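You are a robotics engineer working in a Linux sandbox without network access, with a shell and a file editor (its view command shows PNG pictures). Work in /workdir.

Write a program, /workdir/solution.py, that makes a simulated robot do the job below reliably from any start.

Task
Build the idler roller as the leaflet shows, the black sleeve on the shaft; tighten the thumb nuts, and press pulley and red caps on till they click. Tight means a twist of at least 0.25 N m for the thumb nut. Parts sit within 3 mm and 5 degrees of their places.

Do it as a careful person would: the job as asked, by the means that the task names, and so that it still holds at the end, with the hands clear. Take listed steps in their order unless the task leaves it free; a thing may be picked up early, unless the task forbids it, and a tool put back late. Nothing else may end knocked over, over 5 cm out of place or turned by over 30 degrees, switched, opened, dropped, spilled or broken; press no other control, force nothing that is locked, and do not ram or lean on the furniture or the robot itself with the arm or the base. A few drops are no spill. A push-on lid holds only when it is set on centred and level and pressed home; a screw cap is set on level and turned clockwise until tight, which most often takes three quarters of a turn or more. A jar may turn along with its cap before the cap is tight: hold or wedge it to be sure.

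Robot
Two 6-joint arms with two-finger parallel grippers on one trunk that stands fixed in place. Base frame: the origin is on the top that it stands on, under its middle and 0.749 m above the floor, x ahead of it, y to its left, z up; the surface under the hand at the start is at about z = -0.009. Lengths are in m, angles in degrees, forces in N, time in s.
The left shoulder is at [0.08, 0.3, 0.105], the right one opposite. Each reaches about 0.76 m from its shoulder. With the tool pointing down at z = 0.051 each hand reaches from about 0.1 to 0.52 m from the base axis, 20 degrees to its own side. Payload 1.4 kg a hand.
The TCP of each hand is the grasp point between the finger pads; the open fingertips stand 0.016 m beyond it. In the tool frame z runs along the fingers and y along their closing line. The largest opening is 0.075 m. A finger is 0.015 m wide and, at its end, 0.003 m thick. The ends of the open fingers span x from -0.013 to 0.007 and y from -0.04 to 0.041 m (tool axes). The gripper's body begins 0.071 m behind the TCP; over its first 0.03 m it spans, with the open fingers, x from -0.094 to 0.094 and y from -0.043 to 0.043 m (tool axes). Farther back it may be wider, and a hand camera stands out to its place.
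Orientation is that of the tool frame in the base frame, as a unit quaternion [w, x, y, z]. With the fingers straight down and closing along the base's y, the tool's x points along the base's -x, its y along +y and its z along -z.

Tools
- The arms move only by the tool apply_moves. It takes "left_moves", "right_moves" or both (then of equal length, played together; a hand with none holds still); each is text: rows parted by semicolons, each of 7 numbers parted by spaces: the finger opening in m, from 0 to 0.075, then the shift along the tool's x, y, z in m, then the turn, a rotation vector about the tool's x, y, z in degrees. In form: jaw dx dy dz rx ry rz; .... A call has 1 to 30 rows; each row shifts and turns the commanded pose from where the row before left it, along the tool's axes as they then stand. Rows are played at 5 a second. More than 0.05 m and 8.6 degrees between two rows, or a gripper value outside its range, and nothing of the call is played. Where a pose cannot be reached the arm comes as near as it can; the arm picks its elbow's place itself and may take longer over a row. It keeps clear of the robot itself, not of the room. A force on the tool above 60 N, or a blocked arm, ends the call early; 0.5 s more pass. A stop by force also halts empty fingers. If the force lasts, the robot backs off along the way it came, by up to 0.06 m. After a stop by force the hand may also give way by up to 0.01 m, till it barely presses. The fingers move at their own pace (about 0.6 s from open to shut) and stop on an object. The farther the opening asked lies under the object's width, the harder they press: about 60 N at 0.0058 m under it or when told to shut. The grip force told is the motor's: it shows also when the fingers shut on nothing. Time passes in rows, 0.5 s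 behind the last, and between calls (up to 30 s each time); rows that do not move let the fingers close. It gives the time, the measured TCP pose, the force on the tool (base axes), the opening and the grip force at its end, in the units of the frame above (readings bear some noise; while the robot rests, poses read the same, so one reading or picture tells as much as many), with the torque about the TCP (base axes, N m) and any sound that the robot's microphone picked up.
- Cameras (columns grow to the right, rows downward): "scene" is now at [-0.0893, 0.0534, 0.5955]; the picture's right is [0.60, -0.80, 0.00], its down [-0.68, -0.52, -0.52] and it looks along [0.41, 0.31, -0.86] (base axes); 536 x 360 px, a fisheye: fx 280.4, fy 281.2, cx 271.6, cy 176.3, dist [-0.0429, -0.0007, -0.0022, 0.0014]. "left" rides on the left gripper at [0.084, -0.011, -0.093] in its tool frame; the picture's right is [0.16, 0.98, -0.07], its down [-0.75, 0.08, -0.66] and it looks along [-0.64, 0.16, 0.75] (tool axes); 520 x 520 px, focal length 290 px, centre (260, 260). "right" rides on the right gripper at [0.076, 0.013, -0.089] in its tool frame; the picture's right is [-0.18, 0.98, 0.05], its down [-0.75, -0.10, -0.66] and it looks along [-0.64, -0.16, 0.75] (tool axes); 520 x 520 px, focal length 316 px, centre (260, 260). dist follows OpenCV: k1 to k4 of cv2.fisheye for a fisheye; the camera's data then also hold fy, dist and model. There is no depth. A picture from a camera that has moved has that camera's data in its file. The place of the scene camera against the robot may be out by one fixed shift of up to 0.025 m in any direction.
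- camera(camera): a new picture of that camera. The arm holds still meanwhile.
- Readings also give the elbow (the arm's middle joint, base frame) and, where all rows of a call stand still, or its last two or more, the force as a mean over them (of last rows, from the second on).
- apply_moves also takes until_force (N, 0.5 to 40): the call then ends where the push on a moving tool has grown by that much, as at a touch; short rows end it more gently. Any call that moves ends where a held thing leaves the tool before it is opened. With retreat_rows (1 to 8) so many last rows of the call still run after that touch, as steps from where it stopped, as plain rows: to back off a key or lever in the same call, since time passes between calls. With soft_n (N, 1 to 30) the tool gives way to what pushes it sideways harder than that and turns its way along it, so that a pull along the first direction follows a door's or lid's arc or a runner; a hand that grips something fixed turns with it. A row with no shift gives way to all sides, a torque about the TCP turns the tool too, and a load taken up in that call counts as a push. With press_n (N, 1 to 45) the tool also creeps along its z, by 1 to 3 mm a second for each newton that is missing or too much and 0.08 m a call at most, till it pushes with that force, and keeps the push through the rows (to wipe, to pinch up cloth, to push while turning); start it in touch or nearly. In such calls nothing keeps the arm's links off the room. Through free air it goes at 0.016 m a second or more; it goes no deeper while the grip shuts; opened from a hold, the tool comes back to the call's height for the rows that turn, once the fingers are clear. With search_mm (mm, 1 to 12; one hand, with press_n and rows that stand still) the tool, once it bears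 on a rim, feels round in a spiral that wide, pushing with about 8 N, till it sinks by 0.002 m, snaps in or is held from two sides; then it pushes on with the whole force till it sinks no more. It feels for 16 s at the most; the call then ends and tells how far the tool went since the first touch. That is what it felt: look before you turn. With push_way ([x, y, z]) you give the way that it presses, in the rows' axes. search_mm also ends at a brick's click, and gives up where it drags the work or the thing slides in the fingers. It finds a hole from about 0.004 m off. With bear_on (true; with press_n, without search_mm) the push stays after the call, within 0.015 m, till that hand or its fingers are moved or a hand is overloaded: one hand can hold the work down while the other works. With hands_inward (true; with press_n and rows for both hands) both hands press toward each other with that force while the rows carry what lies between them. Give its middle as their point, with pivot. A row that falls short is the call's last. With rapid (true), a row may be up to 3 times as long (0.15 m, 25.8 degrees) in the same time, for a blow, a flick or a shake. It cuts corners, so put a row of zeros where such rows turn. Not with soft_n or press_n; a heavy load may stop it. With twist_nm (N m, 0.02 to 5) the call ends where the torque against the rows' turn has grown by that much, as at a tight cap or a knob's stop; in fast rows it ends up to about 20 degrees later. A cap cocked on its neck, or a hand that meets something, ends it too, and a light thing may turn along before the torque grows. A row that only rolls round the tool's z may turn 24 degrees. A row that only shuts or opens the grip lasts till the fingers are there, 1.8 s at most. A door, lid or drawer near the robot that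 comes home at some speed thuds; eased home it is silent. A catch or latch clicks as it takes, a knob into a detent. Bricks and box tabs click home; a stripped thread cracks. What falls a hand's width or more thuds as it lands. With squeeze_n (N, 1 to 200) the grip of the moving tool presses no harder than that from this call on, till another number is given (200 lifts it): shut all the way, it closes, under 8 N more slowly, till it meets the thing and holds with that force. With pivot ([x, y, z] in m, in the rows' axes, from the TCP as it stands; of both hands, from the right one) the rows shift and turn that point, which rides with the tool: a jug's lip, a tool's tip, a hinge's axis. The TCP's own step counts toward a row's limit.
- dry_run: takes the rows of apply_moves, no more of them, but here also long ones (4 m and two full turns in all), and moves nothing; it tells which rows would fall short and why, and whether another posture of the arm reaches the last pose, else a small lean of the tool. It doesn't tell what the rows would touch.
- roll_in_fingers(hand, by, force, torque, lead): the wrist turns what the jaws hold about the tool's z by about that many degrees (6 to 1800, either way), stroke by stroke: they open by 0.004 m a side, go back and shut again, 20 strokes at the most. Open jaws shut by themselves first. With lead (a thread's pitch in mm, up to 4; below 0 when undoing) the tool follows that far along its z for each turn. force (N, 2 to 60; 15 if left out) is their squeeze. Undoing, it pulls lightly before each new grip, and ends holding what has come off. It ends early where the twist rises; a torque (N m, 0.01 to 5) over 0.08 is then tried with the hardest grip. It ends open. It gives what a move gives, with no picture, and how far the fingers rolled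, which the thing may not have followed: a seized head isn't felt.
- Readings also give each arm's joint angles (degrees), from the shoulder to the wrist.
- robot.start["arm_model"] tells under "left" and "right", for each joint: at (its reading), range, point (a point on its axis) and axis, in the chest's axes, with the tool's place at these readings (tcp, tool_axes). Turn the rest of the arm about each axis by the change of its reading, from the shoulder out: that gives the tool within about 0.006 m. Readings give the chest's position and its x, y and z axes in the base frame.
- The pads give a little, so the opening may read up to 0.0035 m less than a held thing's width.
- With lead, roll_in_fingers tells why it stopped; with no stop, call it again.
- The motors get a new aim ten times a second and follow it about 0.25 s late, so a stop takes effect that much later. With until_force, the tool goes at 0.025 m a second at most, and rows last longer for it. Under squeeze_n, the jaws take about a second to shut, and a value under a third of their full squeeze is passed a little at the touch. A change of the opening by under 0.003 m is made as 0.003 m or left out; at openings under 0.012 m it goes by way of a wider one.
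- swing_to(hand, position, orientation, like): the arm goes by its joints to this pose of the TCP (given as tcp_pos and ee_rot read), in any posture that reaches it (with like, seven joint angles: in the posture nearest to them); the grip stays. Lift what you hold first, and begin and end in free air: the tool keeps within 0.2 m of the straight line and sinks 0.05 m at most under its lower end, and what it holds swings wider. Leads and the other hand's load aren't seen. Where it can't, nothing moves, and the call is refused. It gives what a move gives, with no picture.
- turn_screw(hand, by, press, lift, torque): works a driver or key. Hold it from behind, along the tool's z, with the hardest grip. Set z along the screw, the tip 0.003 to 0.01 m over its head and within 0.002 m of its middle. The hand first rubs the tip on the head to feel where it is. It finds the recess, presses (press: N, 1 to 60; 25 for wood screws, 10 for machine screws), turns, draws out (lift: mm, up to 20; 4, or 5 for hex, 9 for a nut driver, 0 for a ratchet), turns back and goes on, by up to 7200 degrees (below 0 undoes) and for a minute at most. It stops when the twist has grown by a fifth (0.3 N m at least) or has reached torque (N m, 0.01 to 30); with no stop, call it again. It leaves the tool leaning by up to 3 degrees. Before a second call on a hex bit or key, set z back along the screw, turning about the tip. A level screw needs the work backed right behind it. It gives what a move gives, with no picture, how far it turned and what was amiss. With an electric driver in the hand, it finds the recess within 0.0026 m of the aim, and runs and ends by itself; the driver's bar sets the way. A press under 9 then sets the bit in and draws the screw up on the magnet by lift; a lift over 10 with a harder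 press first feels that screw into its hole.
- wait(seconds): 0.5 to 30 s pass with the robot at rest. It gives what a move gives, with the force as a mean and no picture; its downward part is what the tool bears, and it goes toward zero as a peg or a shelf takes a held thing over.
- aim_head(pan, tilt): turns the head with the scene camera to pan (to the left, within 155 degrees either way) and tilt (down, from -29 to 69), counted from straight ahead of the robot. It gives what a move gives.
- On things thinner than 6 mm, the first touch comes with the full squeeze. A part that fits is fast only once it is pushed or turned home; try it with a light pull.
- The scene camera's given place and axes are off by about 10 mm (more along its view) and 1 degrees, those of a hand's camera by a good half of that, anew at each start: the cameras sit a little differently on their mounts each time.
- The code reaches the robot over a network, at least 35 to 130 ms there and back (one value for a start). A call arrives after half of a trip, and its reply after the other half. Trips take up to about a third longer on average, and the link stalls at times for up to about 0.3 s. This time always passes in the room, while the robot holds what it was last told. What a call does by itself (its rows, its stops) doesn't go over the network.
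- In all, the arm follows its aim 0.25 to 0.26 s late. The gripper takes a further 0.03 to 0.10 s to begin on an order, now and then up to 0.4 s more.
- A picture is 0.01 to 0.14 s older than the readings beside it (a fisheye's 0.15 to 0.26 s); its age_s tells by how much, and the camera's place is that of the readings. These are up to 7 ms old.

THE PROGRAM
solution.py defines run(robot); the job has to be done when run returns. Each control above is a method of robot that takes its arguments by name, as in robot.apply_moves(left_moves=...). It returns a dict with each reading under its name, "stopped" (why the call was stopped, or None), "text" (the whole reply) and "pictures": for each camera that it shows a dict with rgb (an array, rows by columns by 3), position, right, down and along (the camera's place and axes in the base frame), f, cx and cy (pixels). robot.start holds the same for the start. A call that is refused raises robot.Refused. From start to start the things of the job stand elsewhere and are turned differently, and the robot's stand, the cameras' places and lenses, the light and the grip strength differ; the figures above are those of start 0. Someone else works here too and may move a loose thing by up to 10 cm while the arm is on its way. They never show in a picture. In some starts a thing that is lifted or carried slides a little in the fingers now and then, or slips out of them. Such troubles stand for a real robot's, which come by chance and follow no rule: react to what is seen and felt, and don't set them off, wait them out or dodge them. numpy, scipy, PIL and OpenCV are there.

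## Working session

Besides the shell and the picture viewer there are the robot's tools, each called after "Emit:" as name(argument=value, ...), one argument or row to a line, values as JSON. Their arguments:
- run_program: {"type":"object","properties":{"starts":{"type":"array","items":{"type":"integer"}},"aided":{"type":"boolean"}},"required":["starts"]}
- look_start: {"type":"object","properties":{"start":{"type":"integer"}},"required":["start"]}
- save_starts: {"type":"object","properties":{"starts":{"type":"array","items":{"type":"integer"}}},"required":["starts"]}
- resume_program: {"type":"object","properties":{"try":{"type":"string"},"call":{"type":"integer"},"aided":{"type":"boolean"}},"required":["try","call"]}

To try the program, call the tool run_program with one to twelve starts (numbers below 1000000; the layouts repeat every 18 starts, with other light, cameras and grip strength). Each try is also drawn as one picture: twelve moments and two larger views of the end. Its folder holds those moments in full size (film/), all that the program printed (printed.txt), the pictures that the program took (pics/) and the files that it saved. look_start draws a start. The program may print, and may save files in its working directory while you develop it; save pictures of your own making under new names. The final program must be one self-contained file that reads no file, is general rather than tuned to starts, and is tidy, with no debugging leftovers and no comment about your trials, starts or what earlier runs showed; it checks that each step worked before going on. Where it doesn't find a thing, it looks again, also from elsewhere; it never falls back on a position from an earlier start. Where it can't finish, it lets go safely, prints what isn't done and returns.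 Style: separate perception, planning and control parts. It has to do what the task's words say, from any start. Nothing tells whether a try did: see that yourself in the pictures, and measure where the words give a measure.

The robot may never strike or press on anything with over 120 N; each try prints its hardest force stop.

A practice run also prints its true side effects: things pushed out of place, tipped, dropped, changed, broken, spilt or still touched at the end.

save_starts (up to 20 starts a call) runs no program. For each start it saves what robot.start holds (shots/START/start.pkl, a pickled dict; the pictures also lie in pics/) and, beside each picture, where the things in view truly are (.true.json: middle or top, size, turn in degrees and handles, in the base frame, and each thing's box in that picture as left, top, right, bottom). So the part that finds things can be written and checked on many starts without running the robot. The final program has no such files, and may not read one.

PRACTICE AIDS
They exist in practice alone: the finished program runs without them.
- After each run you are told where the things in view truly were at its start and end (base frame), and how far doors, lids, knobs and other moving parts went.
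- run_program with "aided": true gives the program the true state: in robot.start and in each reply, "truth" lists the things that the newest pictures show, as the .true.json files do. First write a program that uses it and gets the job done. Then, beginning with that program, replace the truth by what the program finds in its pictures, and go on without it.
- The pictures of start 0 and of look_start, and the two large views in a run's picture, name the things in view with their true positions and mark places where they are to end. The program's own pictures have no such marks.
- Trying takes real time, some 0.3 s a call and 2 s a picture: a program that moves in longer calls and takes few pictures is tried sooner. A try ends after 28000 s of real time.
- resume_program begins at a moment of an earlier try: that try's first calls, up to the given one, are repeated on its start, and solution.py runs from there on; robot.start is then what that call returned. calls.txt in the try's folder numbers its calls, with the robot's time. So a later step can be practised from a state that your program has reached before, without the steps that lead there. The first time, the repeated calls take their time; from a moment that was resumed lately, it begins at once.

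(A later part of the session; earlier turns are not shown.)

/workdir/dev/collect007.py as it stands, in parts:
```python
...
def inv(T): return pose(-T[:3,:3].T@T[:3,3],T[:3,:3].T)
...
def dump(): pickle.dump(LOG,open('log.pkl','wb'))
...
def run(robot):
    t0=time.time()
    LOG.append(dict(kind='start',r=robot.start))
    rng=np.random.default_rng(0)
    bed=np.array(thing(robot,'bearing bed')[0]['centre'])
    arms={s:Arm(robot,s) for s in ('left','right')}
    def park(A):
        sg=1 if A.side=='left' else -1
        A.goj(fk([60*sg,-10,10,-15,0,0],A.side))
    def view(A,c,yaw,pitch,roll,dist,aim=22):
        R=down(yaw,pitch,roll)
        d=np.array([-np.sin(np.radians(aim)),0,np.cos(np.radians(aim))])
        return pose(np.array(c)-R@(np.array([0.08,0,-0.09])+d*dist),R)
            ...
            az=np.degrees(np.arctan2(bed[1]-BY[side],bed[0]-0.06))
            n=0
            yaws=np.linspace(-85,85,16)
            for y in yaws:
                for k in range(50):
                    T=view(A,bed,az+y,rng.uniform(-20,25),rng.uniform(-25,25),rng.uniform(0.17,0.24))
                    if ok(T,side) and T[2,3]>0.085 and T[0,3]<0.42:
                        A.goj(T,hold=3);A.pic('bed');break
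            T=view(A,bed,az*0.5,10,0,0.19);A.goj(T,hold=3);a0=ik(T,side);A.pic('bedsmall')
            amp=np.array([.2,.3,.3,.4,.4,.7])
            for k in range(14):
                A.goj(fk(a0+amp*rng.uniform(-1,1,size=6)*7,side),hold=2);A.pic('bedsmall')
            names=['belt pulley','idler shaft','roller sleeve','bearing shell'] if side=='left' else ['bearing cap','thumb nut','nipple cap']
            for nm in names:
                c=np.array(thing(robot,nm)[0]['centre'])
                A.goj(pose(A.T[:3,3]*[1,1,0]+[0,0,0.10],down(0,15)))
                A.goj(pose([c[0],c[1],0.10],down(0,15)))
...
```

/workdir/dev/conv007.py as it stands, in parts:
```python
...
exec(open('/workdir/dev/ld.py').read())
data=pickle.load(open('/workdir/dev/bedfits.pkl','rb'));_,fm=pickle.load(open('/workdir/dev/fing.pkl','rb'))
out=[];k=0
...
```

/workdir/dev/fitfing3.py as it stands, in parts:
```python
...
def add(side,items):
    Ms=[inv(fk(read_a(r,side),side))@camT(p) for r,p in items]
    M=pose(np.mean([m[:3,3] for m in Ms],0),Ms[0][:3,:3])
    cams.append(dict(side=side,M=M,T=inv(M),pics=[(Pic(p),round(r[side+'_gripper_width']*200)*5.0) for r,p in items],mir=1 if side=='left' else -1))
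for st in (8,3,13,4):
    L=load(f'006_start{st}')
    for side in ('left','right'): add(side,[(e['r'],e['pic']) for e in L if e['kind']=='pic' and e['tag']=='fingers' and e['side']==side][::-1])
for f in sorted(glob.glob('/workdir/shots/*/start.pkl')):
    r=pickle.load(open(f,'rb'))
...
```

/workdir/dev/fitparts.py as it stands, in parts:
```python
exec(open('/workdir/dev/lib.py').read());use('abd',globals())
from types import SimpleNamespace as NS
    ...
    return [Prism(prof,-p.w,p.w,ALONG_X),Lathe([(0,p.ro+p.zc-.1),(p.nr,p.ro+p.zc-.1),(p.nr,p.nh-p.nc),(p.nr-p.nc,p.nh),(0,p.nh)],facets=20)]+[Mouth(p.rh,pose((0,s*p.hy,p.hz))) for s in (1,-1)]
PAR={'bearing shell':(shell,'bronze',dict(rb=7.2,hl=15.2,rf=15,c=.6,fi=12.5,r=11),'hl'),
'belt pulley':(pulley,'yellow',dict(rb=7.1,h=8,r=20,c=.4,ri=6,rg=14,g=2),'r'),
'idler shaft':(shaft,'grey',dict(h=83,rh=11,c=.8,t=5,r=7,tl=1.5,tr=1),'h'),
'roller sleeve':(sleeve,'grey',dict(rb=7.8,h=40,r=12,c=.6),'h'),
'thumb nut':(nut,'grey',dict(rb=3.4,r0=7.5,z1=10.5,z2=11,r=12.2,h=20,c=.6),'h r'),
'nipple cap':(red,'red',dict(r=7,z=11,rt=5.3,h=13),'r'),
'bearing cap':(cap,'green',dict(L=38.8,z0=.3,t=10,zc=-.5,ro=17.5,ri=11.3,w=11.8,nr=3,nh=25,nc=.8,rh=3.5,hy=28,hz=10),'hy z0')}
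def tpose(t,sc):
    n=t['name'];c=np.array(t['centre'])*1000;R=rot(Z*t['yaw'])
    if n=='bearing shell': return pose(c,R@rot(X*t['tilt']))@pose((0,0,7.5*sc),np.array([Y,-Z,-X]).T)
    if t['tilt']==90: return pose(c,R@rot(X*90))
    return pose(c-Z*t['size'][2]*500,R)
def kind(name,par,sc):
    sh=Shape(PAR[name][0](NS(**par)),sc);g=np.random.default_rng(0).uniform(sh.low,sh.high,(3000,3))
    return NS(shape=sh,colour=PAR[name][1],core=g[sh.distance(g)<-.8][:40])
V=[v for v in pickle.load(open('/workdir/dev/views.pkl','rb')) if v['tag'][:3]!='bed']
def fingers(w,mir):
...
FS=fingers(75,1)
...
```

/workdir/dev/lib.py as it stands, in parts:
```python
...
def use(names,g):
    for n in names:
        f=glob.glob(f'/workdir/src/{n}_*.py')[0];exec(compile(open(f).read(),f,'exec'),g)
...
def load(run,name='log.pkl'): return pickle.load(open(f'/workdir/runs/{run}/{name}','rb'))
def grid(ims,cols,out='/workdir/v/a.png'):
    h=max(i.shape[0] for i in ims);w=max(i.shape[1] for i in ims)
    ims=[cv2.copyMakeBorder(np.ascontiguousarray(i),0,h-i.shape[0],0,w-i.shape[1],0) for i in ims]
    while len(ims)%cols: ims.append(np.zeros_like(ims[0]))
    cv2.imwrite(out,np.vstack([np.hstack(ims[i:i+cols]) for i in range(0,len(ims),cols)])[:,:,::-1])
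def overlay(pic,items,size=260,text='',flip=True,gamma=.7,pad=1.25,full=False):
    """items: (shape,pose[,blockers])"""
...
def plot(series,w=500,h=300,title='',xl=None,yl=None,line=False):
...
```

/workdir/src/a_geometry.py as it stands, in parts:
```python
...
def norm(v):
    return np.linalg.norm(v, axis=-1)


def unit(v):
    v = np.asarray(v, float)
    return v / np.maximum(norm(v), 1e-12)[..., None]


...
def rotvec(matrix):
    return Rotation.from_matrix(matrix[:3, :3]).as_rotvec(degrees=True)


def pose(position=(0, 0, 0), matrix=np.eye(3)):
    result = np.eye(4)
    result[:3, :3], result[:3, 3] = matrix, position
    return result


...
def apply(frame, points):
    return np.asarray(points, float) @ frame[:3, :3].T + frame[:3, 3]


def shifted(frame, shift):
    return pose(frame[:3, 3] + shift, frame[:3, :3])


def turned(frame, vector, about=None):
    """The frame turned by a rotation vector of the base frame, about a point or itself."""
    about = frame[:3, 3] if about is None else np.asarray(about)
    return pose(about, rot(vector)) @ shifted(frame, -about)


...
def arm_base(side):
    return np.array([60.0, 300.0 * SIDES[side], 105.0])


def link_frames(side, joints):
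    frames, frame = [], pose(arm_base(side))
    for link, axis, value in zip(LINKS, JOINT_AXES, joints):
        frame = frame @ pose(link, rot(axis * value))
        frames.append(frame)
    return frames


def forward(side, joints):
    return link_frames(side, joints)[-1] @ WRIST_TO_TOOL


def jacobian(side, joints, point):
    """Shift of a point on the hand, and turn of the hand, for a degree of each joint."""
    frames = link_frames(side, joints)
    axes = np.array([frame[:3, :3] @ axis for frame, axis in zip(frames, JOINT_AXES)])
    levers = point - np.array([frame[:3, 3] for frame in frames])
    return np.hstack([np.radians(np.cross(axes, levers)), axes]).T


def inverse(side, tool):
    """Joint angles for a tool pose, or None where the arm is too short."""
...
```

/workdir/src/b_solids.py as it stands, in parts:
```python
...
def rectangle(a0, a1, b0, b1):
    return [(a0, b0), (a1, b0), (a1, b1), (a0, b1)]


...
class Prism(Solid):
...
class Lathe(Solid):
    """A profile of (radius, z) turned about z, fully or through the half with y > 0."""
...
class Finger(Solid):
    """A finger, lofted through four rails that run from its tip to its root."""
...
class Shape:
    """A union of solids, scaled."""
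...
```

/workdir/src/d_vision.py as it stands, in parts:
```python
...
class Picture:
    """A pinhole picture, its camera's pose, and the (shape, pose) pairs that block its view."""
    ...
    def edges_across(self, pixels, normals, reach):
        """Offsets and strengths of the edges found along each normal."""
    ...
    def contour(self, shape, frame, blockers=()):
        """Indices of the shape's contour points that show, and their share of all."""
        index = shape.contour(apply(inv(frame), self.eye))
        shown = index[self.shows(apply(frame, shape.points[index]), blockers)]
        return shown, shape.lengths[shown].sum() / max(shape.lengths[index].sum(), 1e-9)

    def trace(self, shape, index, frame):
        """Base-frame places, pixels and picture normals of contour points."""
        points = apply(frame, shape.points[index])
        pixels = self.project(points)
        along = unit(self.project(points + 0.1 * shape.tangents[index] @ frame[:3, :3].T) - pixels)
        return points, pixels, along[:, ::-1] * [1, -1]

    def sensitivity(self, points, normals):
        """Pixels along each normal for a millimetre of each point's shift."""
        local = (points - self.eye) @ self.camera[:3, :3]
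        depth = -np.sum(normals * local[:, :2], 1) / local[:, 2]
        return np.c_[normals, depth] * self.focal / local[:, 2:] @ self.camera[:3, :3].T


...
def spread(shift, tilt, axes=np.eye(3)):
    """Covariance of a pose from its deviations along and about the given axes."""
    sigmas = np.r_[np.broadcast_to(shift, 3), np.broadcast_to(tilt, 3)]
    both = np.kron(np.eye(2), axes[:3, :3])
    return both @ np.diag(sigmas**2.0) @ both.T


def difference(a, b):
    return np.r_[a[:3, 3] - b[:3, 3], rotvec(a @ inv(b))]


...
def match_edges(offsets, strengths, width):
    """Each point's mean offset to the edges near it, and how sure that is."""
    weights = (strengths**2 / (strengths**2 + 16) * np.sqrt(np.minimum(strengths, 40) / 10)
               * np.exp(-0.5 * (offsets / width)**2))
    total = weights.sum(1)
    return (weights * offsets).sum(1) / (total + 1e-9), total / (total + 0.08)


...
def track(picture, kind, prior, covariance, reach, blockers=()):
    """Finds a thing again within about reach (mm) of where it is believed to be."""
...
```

View /workdir/v/a.png

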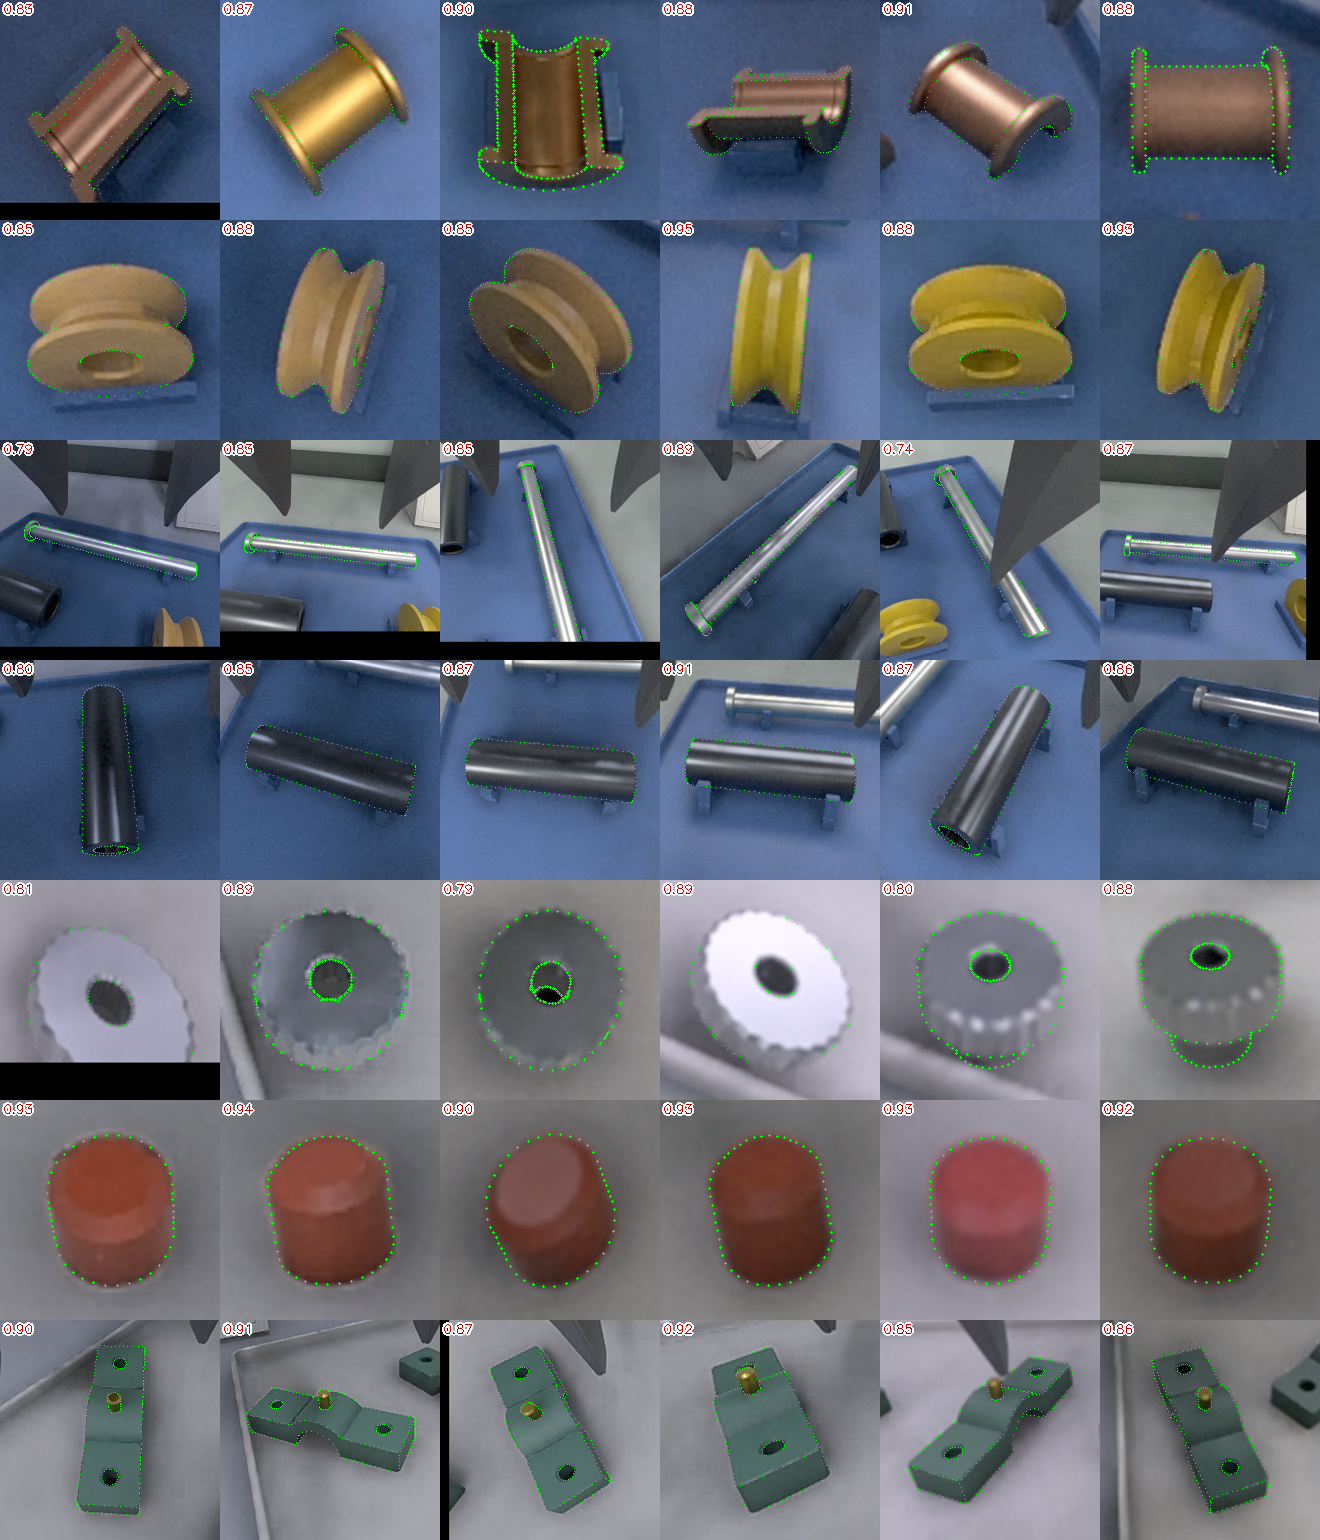

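```bash
cd /workdir
cat > dev/kinpool.py <<'E'
__name__='x';exec(open('/workdir/dev/fitparts.py').read())
NEW={'bearing shell':{'rb': 7.42, 'hl': 15.2, 'rf': 14.83, 'c': 0.75, 'fi': 12.57, 'r': 11.03},'belt pulley':{'rb': 7.34, 'h': 8.13, 'r': 20.0, 'c': 0.2, 'ri': 6.03, 'rg': 15.26, 'g': 1.39},'idler shaft':{'h': 83.0, 'rh': 10.37, 'c': 0.73, 't': 4.11, 'r': 6.48, 'tl': 1.03, 'tr': 1.19},'roller sleeve':{'rb': 7.2, 'h': 40.0, 'r': 11.79, 'c': 0.2},'thumb nut':{'rb': 3.31, 'r0': 7.32, 'z1': 10.5, 'z2': 11.06, 'r': 12.2, 'h': 20.0, 'c': 0.76},'nipple cap':{'r': 7.0, 'z': 9.88, 'rt': 5.05, 'h': 12.28},'bearing cap':{'L': 38.67, 'z0': 0.3, 't': 11.62, 'zc': -0.15, 'ro': 17.4, 'ri': 11.4, 'w': 11.79, 'nr': 2.68, 'nh': 25.11, 'nc': 0.59, 'rh': 3.25, 'hy': 28.0, 'hz': 11.34}}
def bed(sc):
    S=[Prism(rectangle(-99.8,99.8,-47.8,47.8),.7,7.4,spacing=4)]
    for x in (-56.8,56.8):
        S.append(Prism([(-38.7,8),(38.7,8),(38.7,34)]+arc((0,34),11.3,0,-180)+[(-38.7,34)],x-11.8,x+11.8,ALONG_X,2.5))
        S+=[Lathe(rectangle(0,2.4,34,58.5),pose((x,y,0)),facets=20) for y in (-28,28)]
    return NS(shape=Shape(S,sc),colour='green',core=np.zeros((1,3)))
import os
if not os.path.exists('dev/obs.pkl'):
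  V=pickle.load(open('/workdir/dev/views.pkl','rb'));OBS=[];K={}
  for v in V:
    if v['tag']=='bedsmall': continue
    p=v['pic'];P=Picture(p['rgb'],p['f'],(p['cx'],p['cy']),v['cam'],blockers=[(FS,v['tool'])]);ob=[]
    for t in v['truth']:
        n=t['name'];sc=v['sc']
        if n not in NEW and n!='bearing bed': continue
        if (n,sc) not in K: K[n,sc]=bed(sc) if n=='bearing bed' else kind(n,NEW[n],sc)
        k=K[n,sc];T=tpose(t,sc)
        if t['tilt']==15 or norm(T[:3,3]-P.eye)>260 or P.contour(k.shape,T)[1]<(.7 if n=='bearing bed' else .9): continue
        C=spread(10,3 if n!='bearing bed' else 5);f=track(P,k,T,C,12)
        if f.support>.72: ob.append((n,T,inv(v['cam'])@f.pose,f.covariance))
    if ob: OBS.append(dict({k:v[k] for k in ('run','side','a','cmd','tag')},M=inv(v['tool'])@v['cam'],ob=ob))
  pickle.dump(OBS,open('dev/obs.pkl','wb'))
OBS=pickle.load(open('dev/obs.pkl','rb'));arms=sorted({(o['run'],o['side']) for o in OBS});names=['bearing bed']+list(NEW)
def grav(side,a):
    F=link_frames(side,a);t=np.zeros(6)
    for k,p,m in [(1,[0,0,130],1.2),(2,[120,0,55],.9),(3,[20,0,-65],.85),(5,[0,0,-80],.8)]:
        P=apply(F[k],p)
        for j in range(k+1): t[j]+=np.cross(P-F[j][:3,3],[0,0,-9.81e-3*m])@(F[j][:3,:3]@JOINT_AXES[j])
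    return t
# linearised problem: per-arm [off6, mount6, slope6, base3], global [sag6, back6, links 6x3, base tilt 2], per-kind depth scale
rows=[]
for o in OBS:
    side=o['side'];T0=forward(side,o['a']);n0,Tt,Tc,_=o['ob'][0]
    bo=[x for x in OBS if (x['run'],x['side'])==(o['run'],side) and x['tag']=='bed']
    o['g']=grav(side,o['a'])
offs={k:np.mean([inverse(k[1],[b for b in o['ob'] if b[0]=='bearing bed'][0][1]@inv([b for b in o['ob'] if b[0]=='bearing bed'][0][2])@inv(o['M']))-o['a'] for o in OBS if (o['run'],o['side'])==k and any(b[0]=='bearing bed' for b in o['ob'])],0) for k in arms}
NA=21;NG=6+6+18+len(names);N=NA*len(arms)+NG
for o in OBS:
    side=o['side'];k=arms.index((o['run'],side));a=o['a']+offs[o['run'],side];tool=forward(side,a);cam=tool@o['M'];F=link_frames(side,a);A=[];b=[];Cs=[];Jq=[]
    for n,Tt,Tc,C in o['ob']:
        W=cam@Tc;p=W[:3,3];J=jacobian(side,a,p);r=np.zeros((6,N));c=k*NA;R=tool[:3,:3]
        r[:,c:c+6]=J;r[:3,c+6:c+9]=R;r[3:,c+9:c+12]=R;r[:3,c+9:c+12]=np.radians(np.cross(R.T,p-tool[:3,3])).T;r[:,c+12:c+18]=J*(o['a']-[0,30,10,-40,0,0])/100;r[:3,c+18:c+21]=np.eye(3)
        c=NA*len(arms);r[:,c:c+6]=J*(o['g']-[0,8,5.5,0,0,0]);r[:,c+6:c+12]=J*np.clip((o['cmd']-o['a'])/np.array([.4,.9,.9,.7,.7,.7]),-1,1)
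        m=np.diag([1,SIDES[side],1])
        for j,Fj in enumerate([np.eye(4),F[0],F[1],F[2],F[3],F[5]]): r[:3,c+12+3*j:c+15+3*j]=Fj[:3,:3]@m
        r[:3,c+30+names.index(n)]=(p-cam[:3,3])/100
        e=difference(Tt,W);C=C+spread(.4,[.1,.1,.3] if n=='bearing bed' else 5);A.append(r);b.append(e);Cs.append(C);Jq.append(J)
    from scipy.linalg import block_diag
    Jq=np.vstack(Jq);Lw=np.linalg.inv(np.linalg.cholesky(block_diag(*Cs)+Jq@Jq.T*.08**2));rows.append((Lw@np.vstack(A),Lw@np.concatenate(b),np.vstack(A),np.concatenate(b)))
A,b,A0,b0=(np.concatenate(x) for x in zip(*rows))
def solve(tag,slope=1e-3,base=1e-3,sag=1e-3,links=1e-3,mount=1.5,show=False):
    s=np.r_[np.tile(np.r_[[5]*6,[mount]*3,[.4]*3,[slope]*6,[base]*3],len(arms)),[sag]*6,[.3]*6,[links]*18,[1]*len(names)]
    x=np.linalg.solve(A.T@A+np.diag(1/s**2),A.T@b);r=(b0-A0@x).reshape(-1,6);c=NA*len(arms)
    print(tag,'chi2',round(((b-A@x)**2).sum()),round(((x/s)**2).sum()),len(b),'rms',r.std(0),'\n  sag',x[c:c+6],'back',x[c+6:c+12],'depth',x[c+30:])
    if links>.1: print('  links',x[c+12:c+30].reshape(6,3).tolist().__repr__()[:0],x[c+12:c+30])
    if show: print(x[:c].reshape(-1,NA)[:,6:])
solve('offsets');solve('sag',sag=1);solve('links',links=5);solve('sag+links',sag=1,links=5);solve('sag+slope',sag=1,slope=2,show=True);solve('sag+base',sag=1,base=4,show=True);solve('all',sag=1,base=4,slope=2,links=5)
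E
time python3 dev/kinpool.py
```

```text
offsets chi2 6247 70 1674 rms [2.67 2.33 2.95 0.93 0.54 0.69] 
  sag [0. 0. 0. 0. 0. 0.] back [-0.21 -0.14 -0.15 -0.14 -0.14 -0.12] depth [ 0.25 -1.55 -0.9  -2.68 -0.05  1.09 -1.1  -0.15]
sag chi2 5457 50 1674 rms [2.34 2.25 2.81 0.93 0.62 0.69] 
  sag [0.   0.17 0.5  0.54 1.91 0.  ] back [-0.19 -0.12 -0.06 -0.02 -0.09 -0.12] depth [ 0.42 -1.4  -0.85 -2.85 -0.17  1.06 -0.94  0.02]
links chi2 5206 40 1674 rms [2.15 2.23 2.76 0.92 0.53 0.68] 
  sag [0. 0. 0. 0. 0. 0.] back [-0.22 -0.11 -0.03 -0.05 -0.11 -0.1 ] depth [ 0.38 -1.27 -0.88 -2.86 -0.19  1.39 -1.23 -0.26]
  links  [-0.11  0.92 -4.88  4.93 -0.21 -4.88  1.82 -0.21 -0.89 -7.12 -0.21  1.03 -0.2  -0.21  0.99  1.58 -0.54  4.82]
sag+links chi2 5095 39 1674 rms [2.13 2.25 2.74 0.91 0.58 0.69] 
  sag [ 0.    0.13 -0.15  0.99  0.37  0.  ] back [-0.21 -0.11  0.   -0.02 -0.1  -0.12] depth [ 0.63 -1.33 -0.82 -2.88 -0.17  1.11 -1.13 -0.11]
  links  [-0.09  0.89 -2.61  7.24 -0.2  -2.61  0.85 -0.2  -0.69 -4.94 -0.2   1.11 -2.68 -0.2  -4.2   1.37 -0.53  4.2 ]
sag+slope chi2 4185 36 1674 rms [2.02 1.97 2.72 0.92 0.64 0.74] 
  sag [0.   0.16 0.26 0.97 0.82 0.  ] back [-0.2  -0.09  0.02 -0.02 -0.09 -0.04] depth [ 0.8  -1.25 -0.58 -2.68 -0.07  0.87 -1.14 -0.15]
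[[-1.31 -0.62 -0.33  0.06 -0.26  0.03 -0.63 -0.7   0.64  2.57 -0.29  0.1   0.    0.   -0.  ]
 [-1.19  0.19 -0.57 -0.3  -0.11 -0.01 -1.37 -3.69 -1.58  0.41 -0.83 -0.23  0.   -0.   -0.  ]
 [-1.28 -0.87 -0.44 -0.17  0.16  0.05 -0.22 -0.99 -0.65  1.23 -0.24 -0.22  0.    0.   -0.  ]
 [-0.84  0.75 -0.27  0.02 -0.22 -0.04  0.07 -0.81 -0.73  0.69 -0.56 -0.06  0.   -0.   -0.  ]
 [-1.02 -0.13 -2.13 -0.16 -0.25  0.01  1.96  1.34 -0.39  1.56  0.12 -0.59 -0.   -0.    0.  ]
 [-1.    0.64  0.48 -0.21 -0.14 -0.04  0.37 -1.95 -1.65 -0.04 -0.73 -0.18  0.   -0.   -0.  ]]
sag+base chi2 3498 43 1674 rms [1.8  1.76 2.61 0.91 0.56 0.69] 
  sag [0.   0.14 0.14 0.44 1.02 0.  ] back [-0.19 -0.11 -0.01 -0.03 -0.09 -0.1 ] depth [ 1.09 -0.9  -0.37 -2.68 -0.04  0.89 -1.41 -0.34]
[[-1.1  -0.57 -0.38  0.02 -0.27  0.03  0.   -0.    0.    0.   -0.    0.    3.12  0.55 -5.64]
 [-0.85  0.26 -1.97 -0.05 -0.16 -0.01  0.   -0.    0.   -0.   -0.   -0.    7.51 -0.86 -7.48]
 [-1.11 -0.89 -0.46 -0.18  0.07  0.05  0.   -0.    0.   -0.    0.   -0.    1.66  2.17 -2.53]
 [-0.75  0.8  -1.74  0.06 -0.16 -0.04 -0.    0.   -0.    0.   -0.   -0.    1.03 -1.33 -5.47]
 [-1.1  -0.02 -0.5  -0.11 -0.13  0.01 -0.    0.   -0.    0.    0.   -0.   -8.    0.22 -3.85]
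 [-0.8   0.49 -0.49 -0.12 -0.12 -0.02  0.   -0.    0.   -0.   -0.   -0.    2.15 -3.22 -3.44]]
all chi2 3192 51 1674 rms [1.68 1.69 2.61 0.91 0.58 0.71] 
  sag [ 0.    0.1  -0.46  1.42  0.31  0.  ] back [-0.21 -0.1  -0.   -0.   -0.1  -0.08] depth [ 0.75 -0.88 -0.45 -2.92 -0.23  0.87 -1.41 -0.26]
  links  [ 1.57  1.08 -1.24  7.25 -0.48 -1.24  0.24 -0.48  2.94 -3.55 -0.48 -0.22 -5.66 -0.48 -4.8   1.19 -0.37  2.9 ]
real	0m8.887s
user	0m8.783s
sys	0m0.314s
```

```bash
cd /workdir; cat > /tmp/a.py <<'E'
s=open('/workdir/dev/kinpool.py').read()
s=s[:s.index("def solve")].replace('NA=21','NA=25').replace("r[:3,c+18:c+21]=np.eye(3)","r[:3,c+18:c+21]=np.eye(3);r[3:5,c+21:c+23]=np.eye(2);r[:3,c+21:c+23]=np.radians(np.cross(np.eye(3)[:2],p-arm_base(side))).T;r[:3,c+23]=(p-cam[:3,3])/100;r[:3,c+24]=(p-cam[:3,3])/100*norm(p-cam[:3,3])/300/{'bearing bed':100,'bearing shell':22,'belt pulley':30,'idler shaft':25,'roller sleeve':30,'thumb nut':24,'nipple cap':14,'bearing cap':40}[n]*100;INFO.append((n,k,unit(p-cam[:3,3]),norm(p-cam[:3,3]),Tc[:2,3]/Tc[2,3],Tt))")
INFO=[];exec(s)
def solve(tag,slope=1e-3,base=4,sag=1,links=1e-3,tilt=1e-3,f=1e-3,bias=1e-3):
    s=np.r_[np.tile(np.r_[[5]*6,[1.5]*3,[.4]*3,[slope]*6,[base]*3,tilt,tilt,f,bias],len(arms)),[sag]*6,[.3]*6,[links]*18,[1]*len(names)]
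    x=np.linalg.solve(A.T@A+np.diag(1/s**2),A.T@b);r=(b0-A0@x).reshape(-1,6);c=NA*len(arms)
    print(tag,'chi2',round(((b-A@x)**2).sum()),round(((x/s)**2).sum()),len(b),'rms',r.std(0));return x,r
solve('base');solve('tilt',tilt=1);solve('f',f=2);solve('bias',bias=.5);solve('slope',slope=2);x,r=solve('all',tilt=1,f=2,bias=.5)
c=NA*len(arms);print(x[:c].reshape(-1,NA)[:,[*range(12),*range(18,25)]],x[c:c+12],x[c+30:])
ims=[]
for n in names:
    i=[k for k,v in enumerate(INFO) if v[0]==n];u=np.array([INFO[k][2] for k in i]);d=(r[i,:3]*u).sum(1);print(n,len(i),'depth',d.std().round(2),'lat',np.sqrt((norm(r[i,:3]-u*d[:,None])**2).mean()).round(2),r[i,3:].std(0))
    ims.append(plot([([norm(INFO[k][4]) for k in i if INFO[k][1]==a],[e/INFO[k][3]*100 for k,e in zip(i,d) if INFO[k][1]==a]) for a in range(6)],title=n,w=380,h=250))
grid(ims,4)
E
python3 /tmp/a.py
```

```text
base chi2 3497 43 1674 rms [1.8  1.76 2.61 0.91 0.56 0.69]
tilt chi2 2882 44 1674 rms [1.67 1.69 2.5  0.96 0.59 0.69]
f chi2 3466 42 1674 rms [1.79 1.74 2.61 0.91 0.57 0.69]
bias chi2 3413 45 1674 rms [1.82 1.75 2.57 0.91 0.56 0.7 ]
slope chi2 3338 56 1674 rms [1.79 1.72 2.62 0.91 0.58 0.73]
all chi2 2761 49 1674 rms [1.7  1.68 2.46 0.96 0.57 0.69]
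[[ 0.07  0.05 -0.25  0.69 -0.4   0.42 -1.26 -0.48  0.36  0.07 -0.32  0.02  2.27  0.16 -2.31  0.08 -0.64 -0.17 -0.01]
 [ 0.3   0.01 -0.08  0.4   1.06 -0.28 -1.16  0.22 -0.24 -0.19 -0.15 -0.01  5.75 -1.87 -3.99 -0.3  -1.27 -0.7   0.22]
 [-0.    0.68 -0.29  0.07 -0.7   0.34 -1.02 -0.61 -0.14 -0.09  0.01  0.03  0.74  2.75  0.1   0.12 -0.86  0.63 -0.63]
 [-0.44  1.45 -1.47  0.6   1.36  0.3  -1.02  0.78 -0.43 -0.01 -0.12 -0.04 -0.01 -3.14 -2.    0.12 -1.54 -0.19  0.07]
 [ 1.49  2.51 -2.91  1.36 -1.27 -1.63 -0.83  0.42 -0.19 -0.02 -0.12 -0.01 -9.92  1.28 -4.57 -0.15 -1.54  1.75 -1.22]
 [ 0.05  1.5  -1.37  0.48  0.86 -0.28 -1.27  0.34  1.15 -0.16 -0.07 -0.02  1.03 -4.7  -0.33  0.2  -1.36  0.07 -0.47]] [ 0.    0.06  0.11  0.42  0.94  0.   -0.22 -0.04  0.03  0.   -0.14 -0.15] [ 0.53  0.25  0.39 -1.73  0.34  1.29 -0.9   0.19]
bearing bed 87 depth 0.48 lat 0.82 [0.15 0.17 0.23]
bearing shell 24 depth 1.37 lat 0.91 [0.83 0.96 0.32]
belt pulley 19 depth 0.97 lat 0.88 [0.43 0.36 0.37]
idler shaft 14 depth 10.97 lat 3.06 [2.54 0.55 1.64]
roller sleeve 19 depth 1.21 lat 0.72 [0.87 0.56 0.49]
thumb nut 50 depth 4.63 lat 0.78 [0.9  0.77 0.43]
nipple cap 32 depth 1.78 lat 0.65 [0.4  0.38 0.39]
bearing cap 34 depth 0.76 lat 0.7 [0.55 0.33 0.36]
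```

View /workdir/v/a.png

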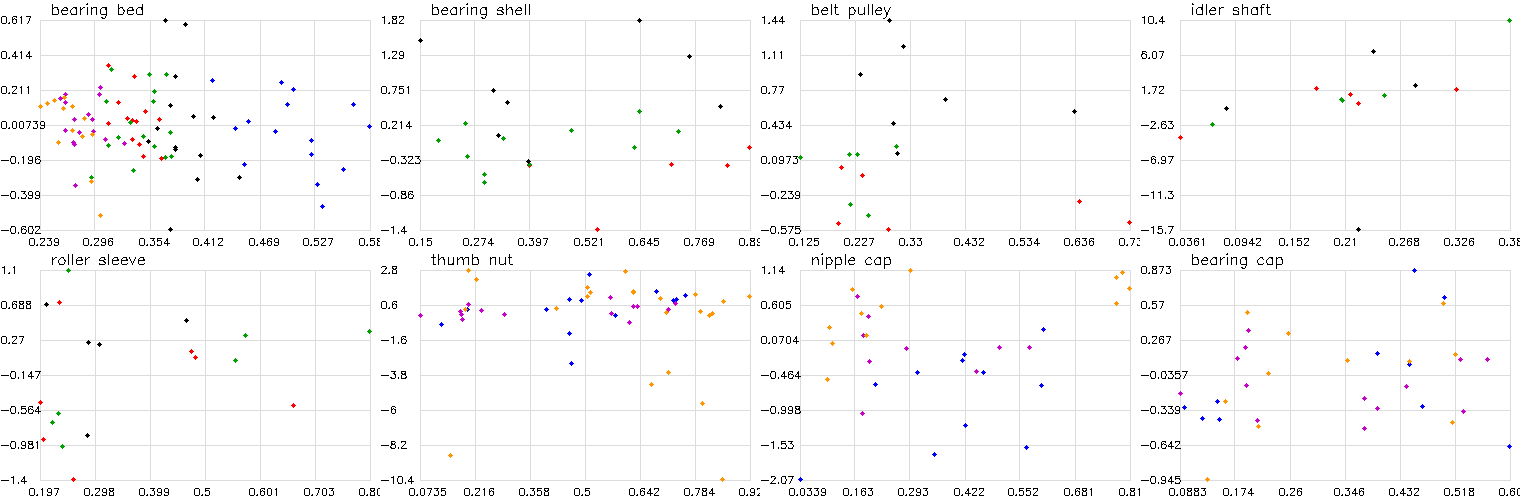

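```bash
cd /workdir
cat > dev/fitfing4.py <<'E'
exec(open('/workdir/dev/lib.py').read());use('abd',globals())
_,fm=pickle.load(open('/workdir/dev/fing.pkl','rb'))
# rails: inner-near, outer-near, outer-far, inner-far ; rows tip..root ; (x,y,z)
R0=np.array([np.c_[[7.8,9.5,11,8],[0,.9,3,4.4],[15,-12,-51,-63]],np.c_[[7.8,8.3,7.6,7.6],[2.5,7,24,24.4],[15,-12,-51,-63]],np.c_[[-4.5,-25.5,-49.5,-78],[1.2,4.5,14,21],[15,-9,-35,-63]],np.c_[[-4.5,-25.5,-49.5,-78],[0,.5,4,6],[15,-9,-35,-63]]])
B=[]
def b(rails,row,ax):
    d=np.zeros_like(R0);d[rails,row,ax]=1;B.append(d)
b([0,1],0,0);b([0,3],0,1);b([1],0,1);b([2,3],0,0)
for k in (1,2,3): b([0],k,0);b([0],k,1);b([1],k,0);b([1],k,1);b([0,1],k,2)
for k in (1,2): b([2,3],k,0);b([2,3],k,1)
B=np.array(B)
def hand(x,w,mir):
    R=R0+np.tensordot(x[:-4],B,1);xp,y0,y1,zp=x[-4:]+[7.7,-35.4,23.2,-69.5]
    S=[Finger((R+[0,w/2,0])*[1,s,1]) for s in (1,-1)]
    S.append(Prism(rectangle(-30,xp,mir*(y0+w/2),mir*(y1+w/2)),zp,R[0,3,2]))
    sh=Shape(S);sh.weights=sh.weights*((sh.points[:,0]>-10)|(sh.points[:,2]>-40))*np.where(sh.sharp&(sh.points[:,2]<-55),.4,1);return sh
cams=[]
def add(side,items):
    k=len(cams);mir=SIDES[side];M0,T=fm[k];M0=M0.copy();M=inv(T);M0[:3,3]*=1e3;M[:3,3]*=1e3;M=shifted(M,[0,-.93*mir,.7])
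    cams.append(dict(mir=mir,T=M0@inv(M),pics=[(Picture(p['rgb'],p['f'],(p['cx'],p['cy']),M0),round(r[side+'_gripper_width']*200)*5.0) for r,p in items]))
for st in (8,3,13,4):
    L=load(f'006_start{st}')
    for side in ('left','right'): add(side,[(e['r'],e['pic']) for e in L if e['kind']=='pic' and e['tag']=='fingers' and e['side']==side and e['r'][side+'_gripper_width']>.005])
for f in sorted(glob.glob('/workdir/shots/*/start.pkl')):
    r=pickle.load(open(f,'rb'))
    for side in ('left','right'): add(side,[(r,r['pictures'][side])])
x=np.zeros(len(B)+4)
for width in (2,1.5,1.5,1,1,1,.8,.8):
    H=np.eye(len(x))*3;g=-x*3;cache={}
    for c in cams:
        for it in range(2):
            J=[];Js=[];R=[];W=[];Q=[]
            for P,w in c['pics']:
                key=(w,c['mir'])
                if key not in cache: sh=hand(x,*key);cache[key]=(sh,np.array([(hand(x+1e-6*e,*key).points-sh.points)/1e-6 for e in np.eye(len(x))]))
                sh,dP=cache[key];i,_=P.contour(sh,c['T']);pts,u,n=P.trace(sh,i,c['T']);r,s=match_edges(*P.edges_across(u,n,5),width);G=P.sensitivity(pts,n)
                J.append(np.c_[G,np.radians(np.cross(pts-P.eye,G))]);Js.append((dP[:,i]*G).sum(2).T);R.append(r);W.append(s*sh.weights[i]);Q.append(sh.weights[i])
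            J=np.vstack(J);Js=np.vstack(Js);r=np.concatenate(R);w=np.concatenate(W);Wp=np.diag(1/np.array([5,2.5,5,.35,.35,.35])**2)*4*width**2
            e=-np.r_[apply(c['T'],P.eye)-P.eye,rotvec(c['T'])];A=J.T*w@J+Wp;d=np.linalg.solve(A,J.T*w@r+Wp@e);c['T']=shifted(turned(c['T'],d[3:],P.eye),d[:3])
        c['q']=w.sum()/np.concatenate(Q).sum();c['e']=e
        if c['q']>.5: k=1 if len(c['pics'])>1 else .2;H+=k*Js.T*w@(Js-J@np.linalg.solve(A,J.T*w@Js));g+=k*Js.T*w@(r-J@d)
    x=x+np.linalg.solve(H,g)
print((R0+np.tensordot(x[:-4],B,1)).round(1).tolist(),x[-4:]+[7.7,-35.4,23.2,-69.5])
E=np.array([np.r_[c['e'],c['q']] for c in cams]);print(E[:8],E[0::2].mean(0),E[1::2].mean(0),E.std(0))
grid([overlay(c['pics'][k][0],[(hand(x,c['pics'][k][1],c['mir']),c['T'])],520,full=True) for c,k in ((cams[6],0),(cams[7],2),(cams[3],3))],3)
E
time python3 dev/fitfing4.py
```

```text
[[[8.1, -0.0, 15.0], [9.8, 0.9, -11.2], [9.3, 3.6, -51.7], [7.3, 5.3, -63.6]], [[8.1, 2.8, 15.0], [7.9, 7.8, -11.2], [8.4, 25.1, -51.7], [7.6, 26.0, -63.6]], [[-4.0, 1.2, 15.0], [-25.1, 4.7, -9.0], [-48.5, 12.4, -35.0], [-78.0, 21.0, -63.0]], [[-4.0, -0.0, 15.0], [-25.1, 0.7, -9.0], [-48.5, 2.4, -35.0], [-78.0, 6.0, -63.0]]] [  7.7  -35.59  23.6  -69.83]
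[[-9.79  0.08  3.53 -0.12 -0.49  0.35  0.77]
 [ 4.62  3.3  -4.8   0.16  0.19 -0.    0.76]
 [ 0.46 -0.47  6.95  0.2   0.05 -0.07  0.79]
 [ 3.74  1.37  5.78  0.12  0.15 -0.09  0.87]
 [ 5.7  -3.13 -9.93  0.83  0.11 -0.34  0.81]
 [-9.46 -1.93 -2.67  0.23 -0.44 -0.04  0.73]
 [ 2.49 -3.14  0.73  0.07  0.27 -0.3   0.78]
 [ 7.96  3.65  0.54  0.3  -0.06  0.46  0.81]] [ 0.7   0.01 -0.79  0.09 -0.04  0.1   0.75] [ 1.63  1.42  0.36 -0.05 -0.03 -0.16  0.75] [5.81 3.07 5.01 0.31 0.26 0.35 0.08]
real	0m10.047s
user	0m9.735s
sys	0m0.329s
```

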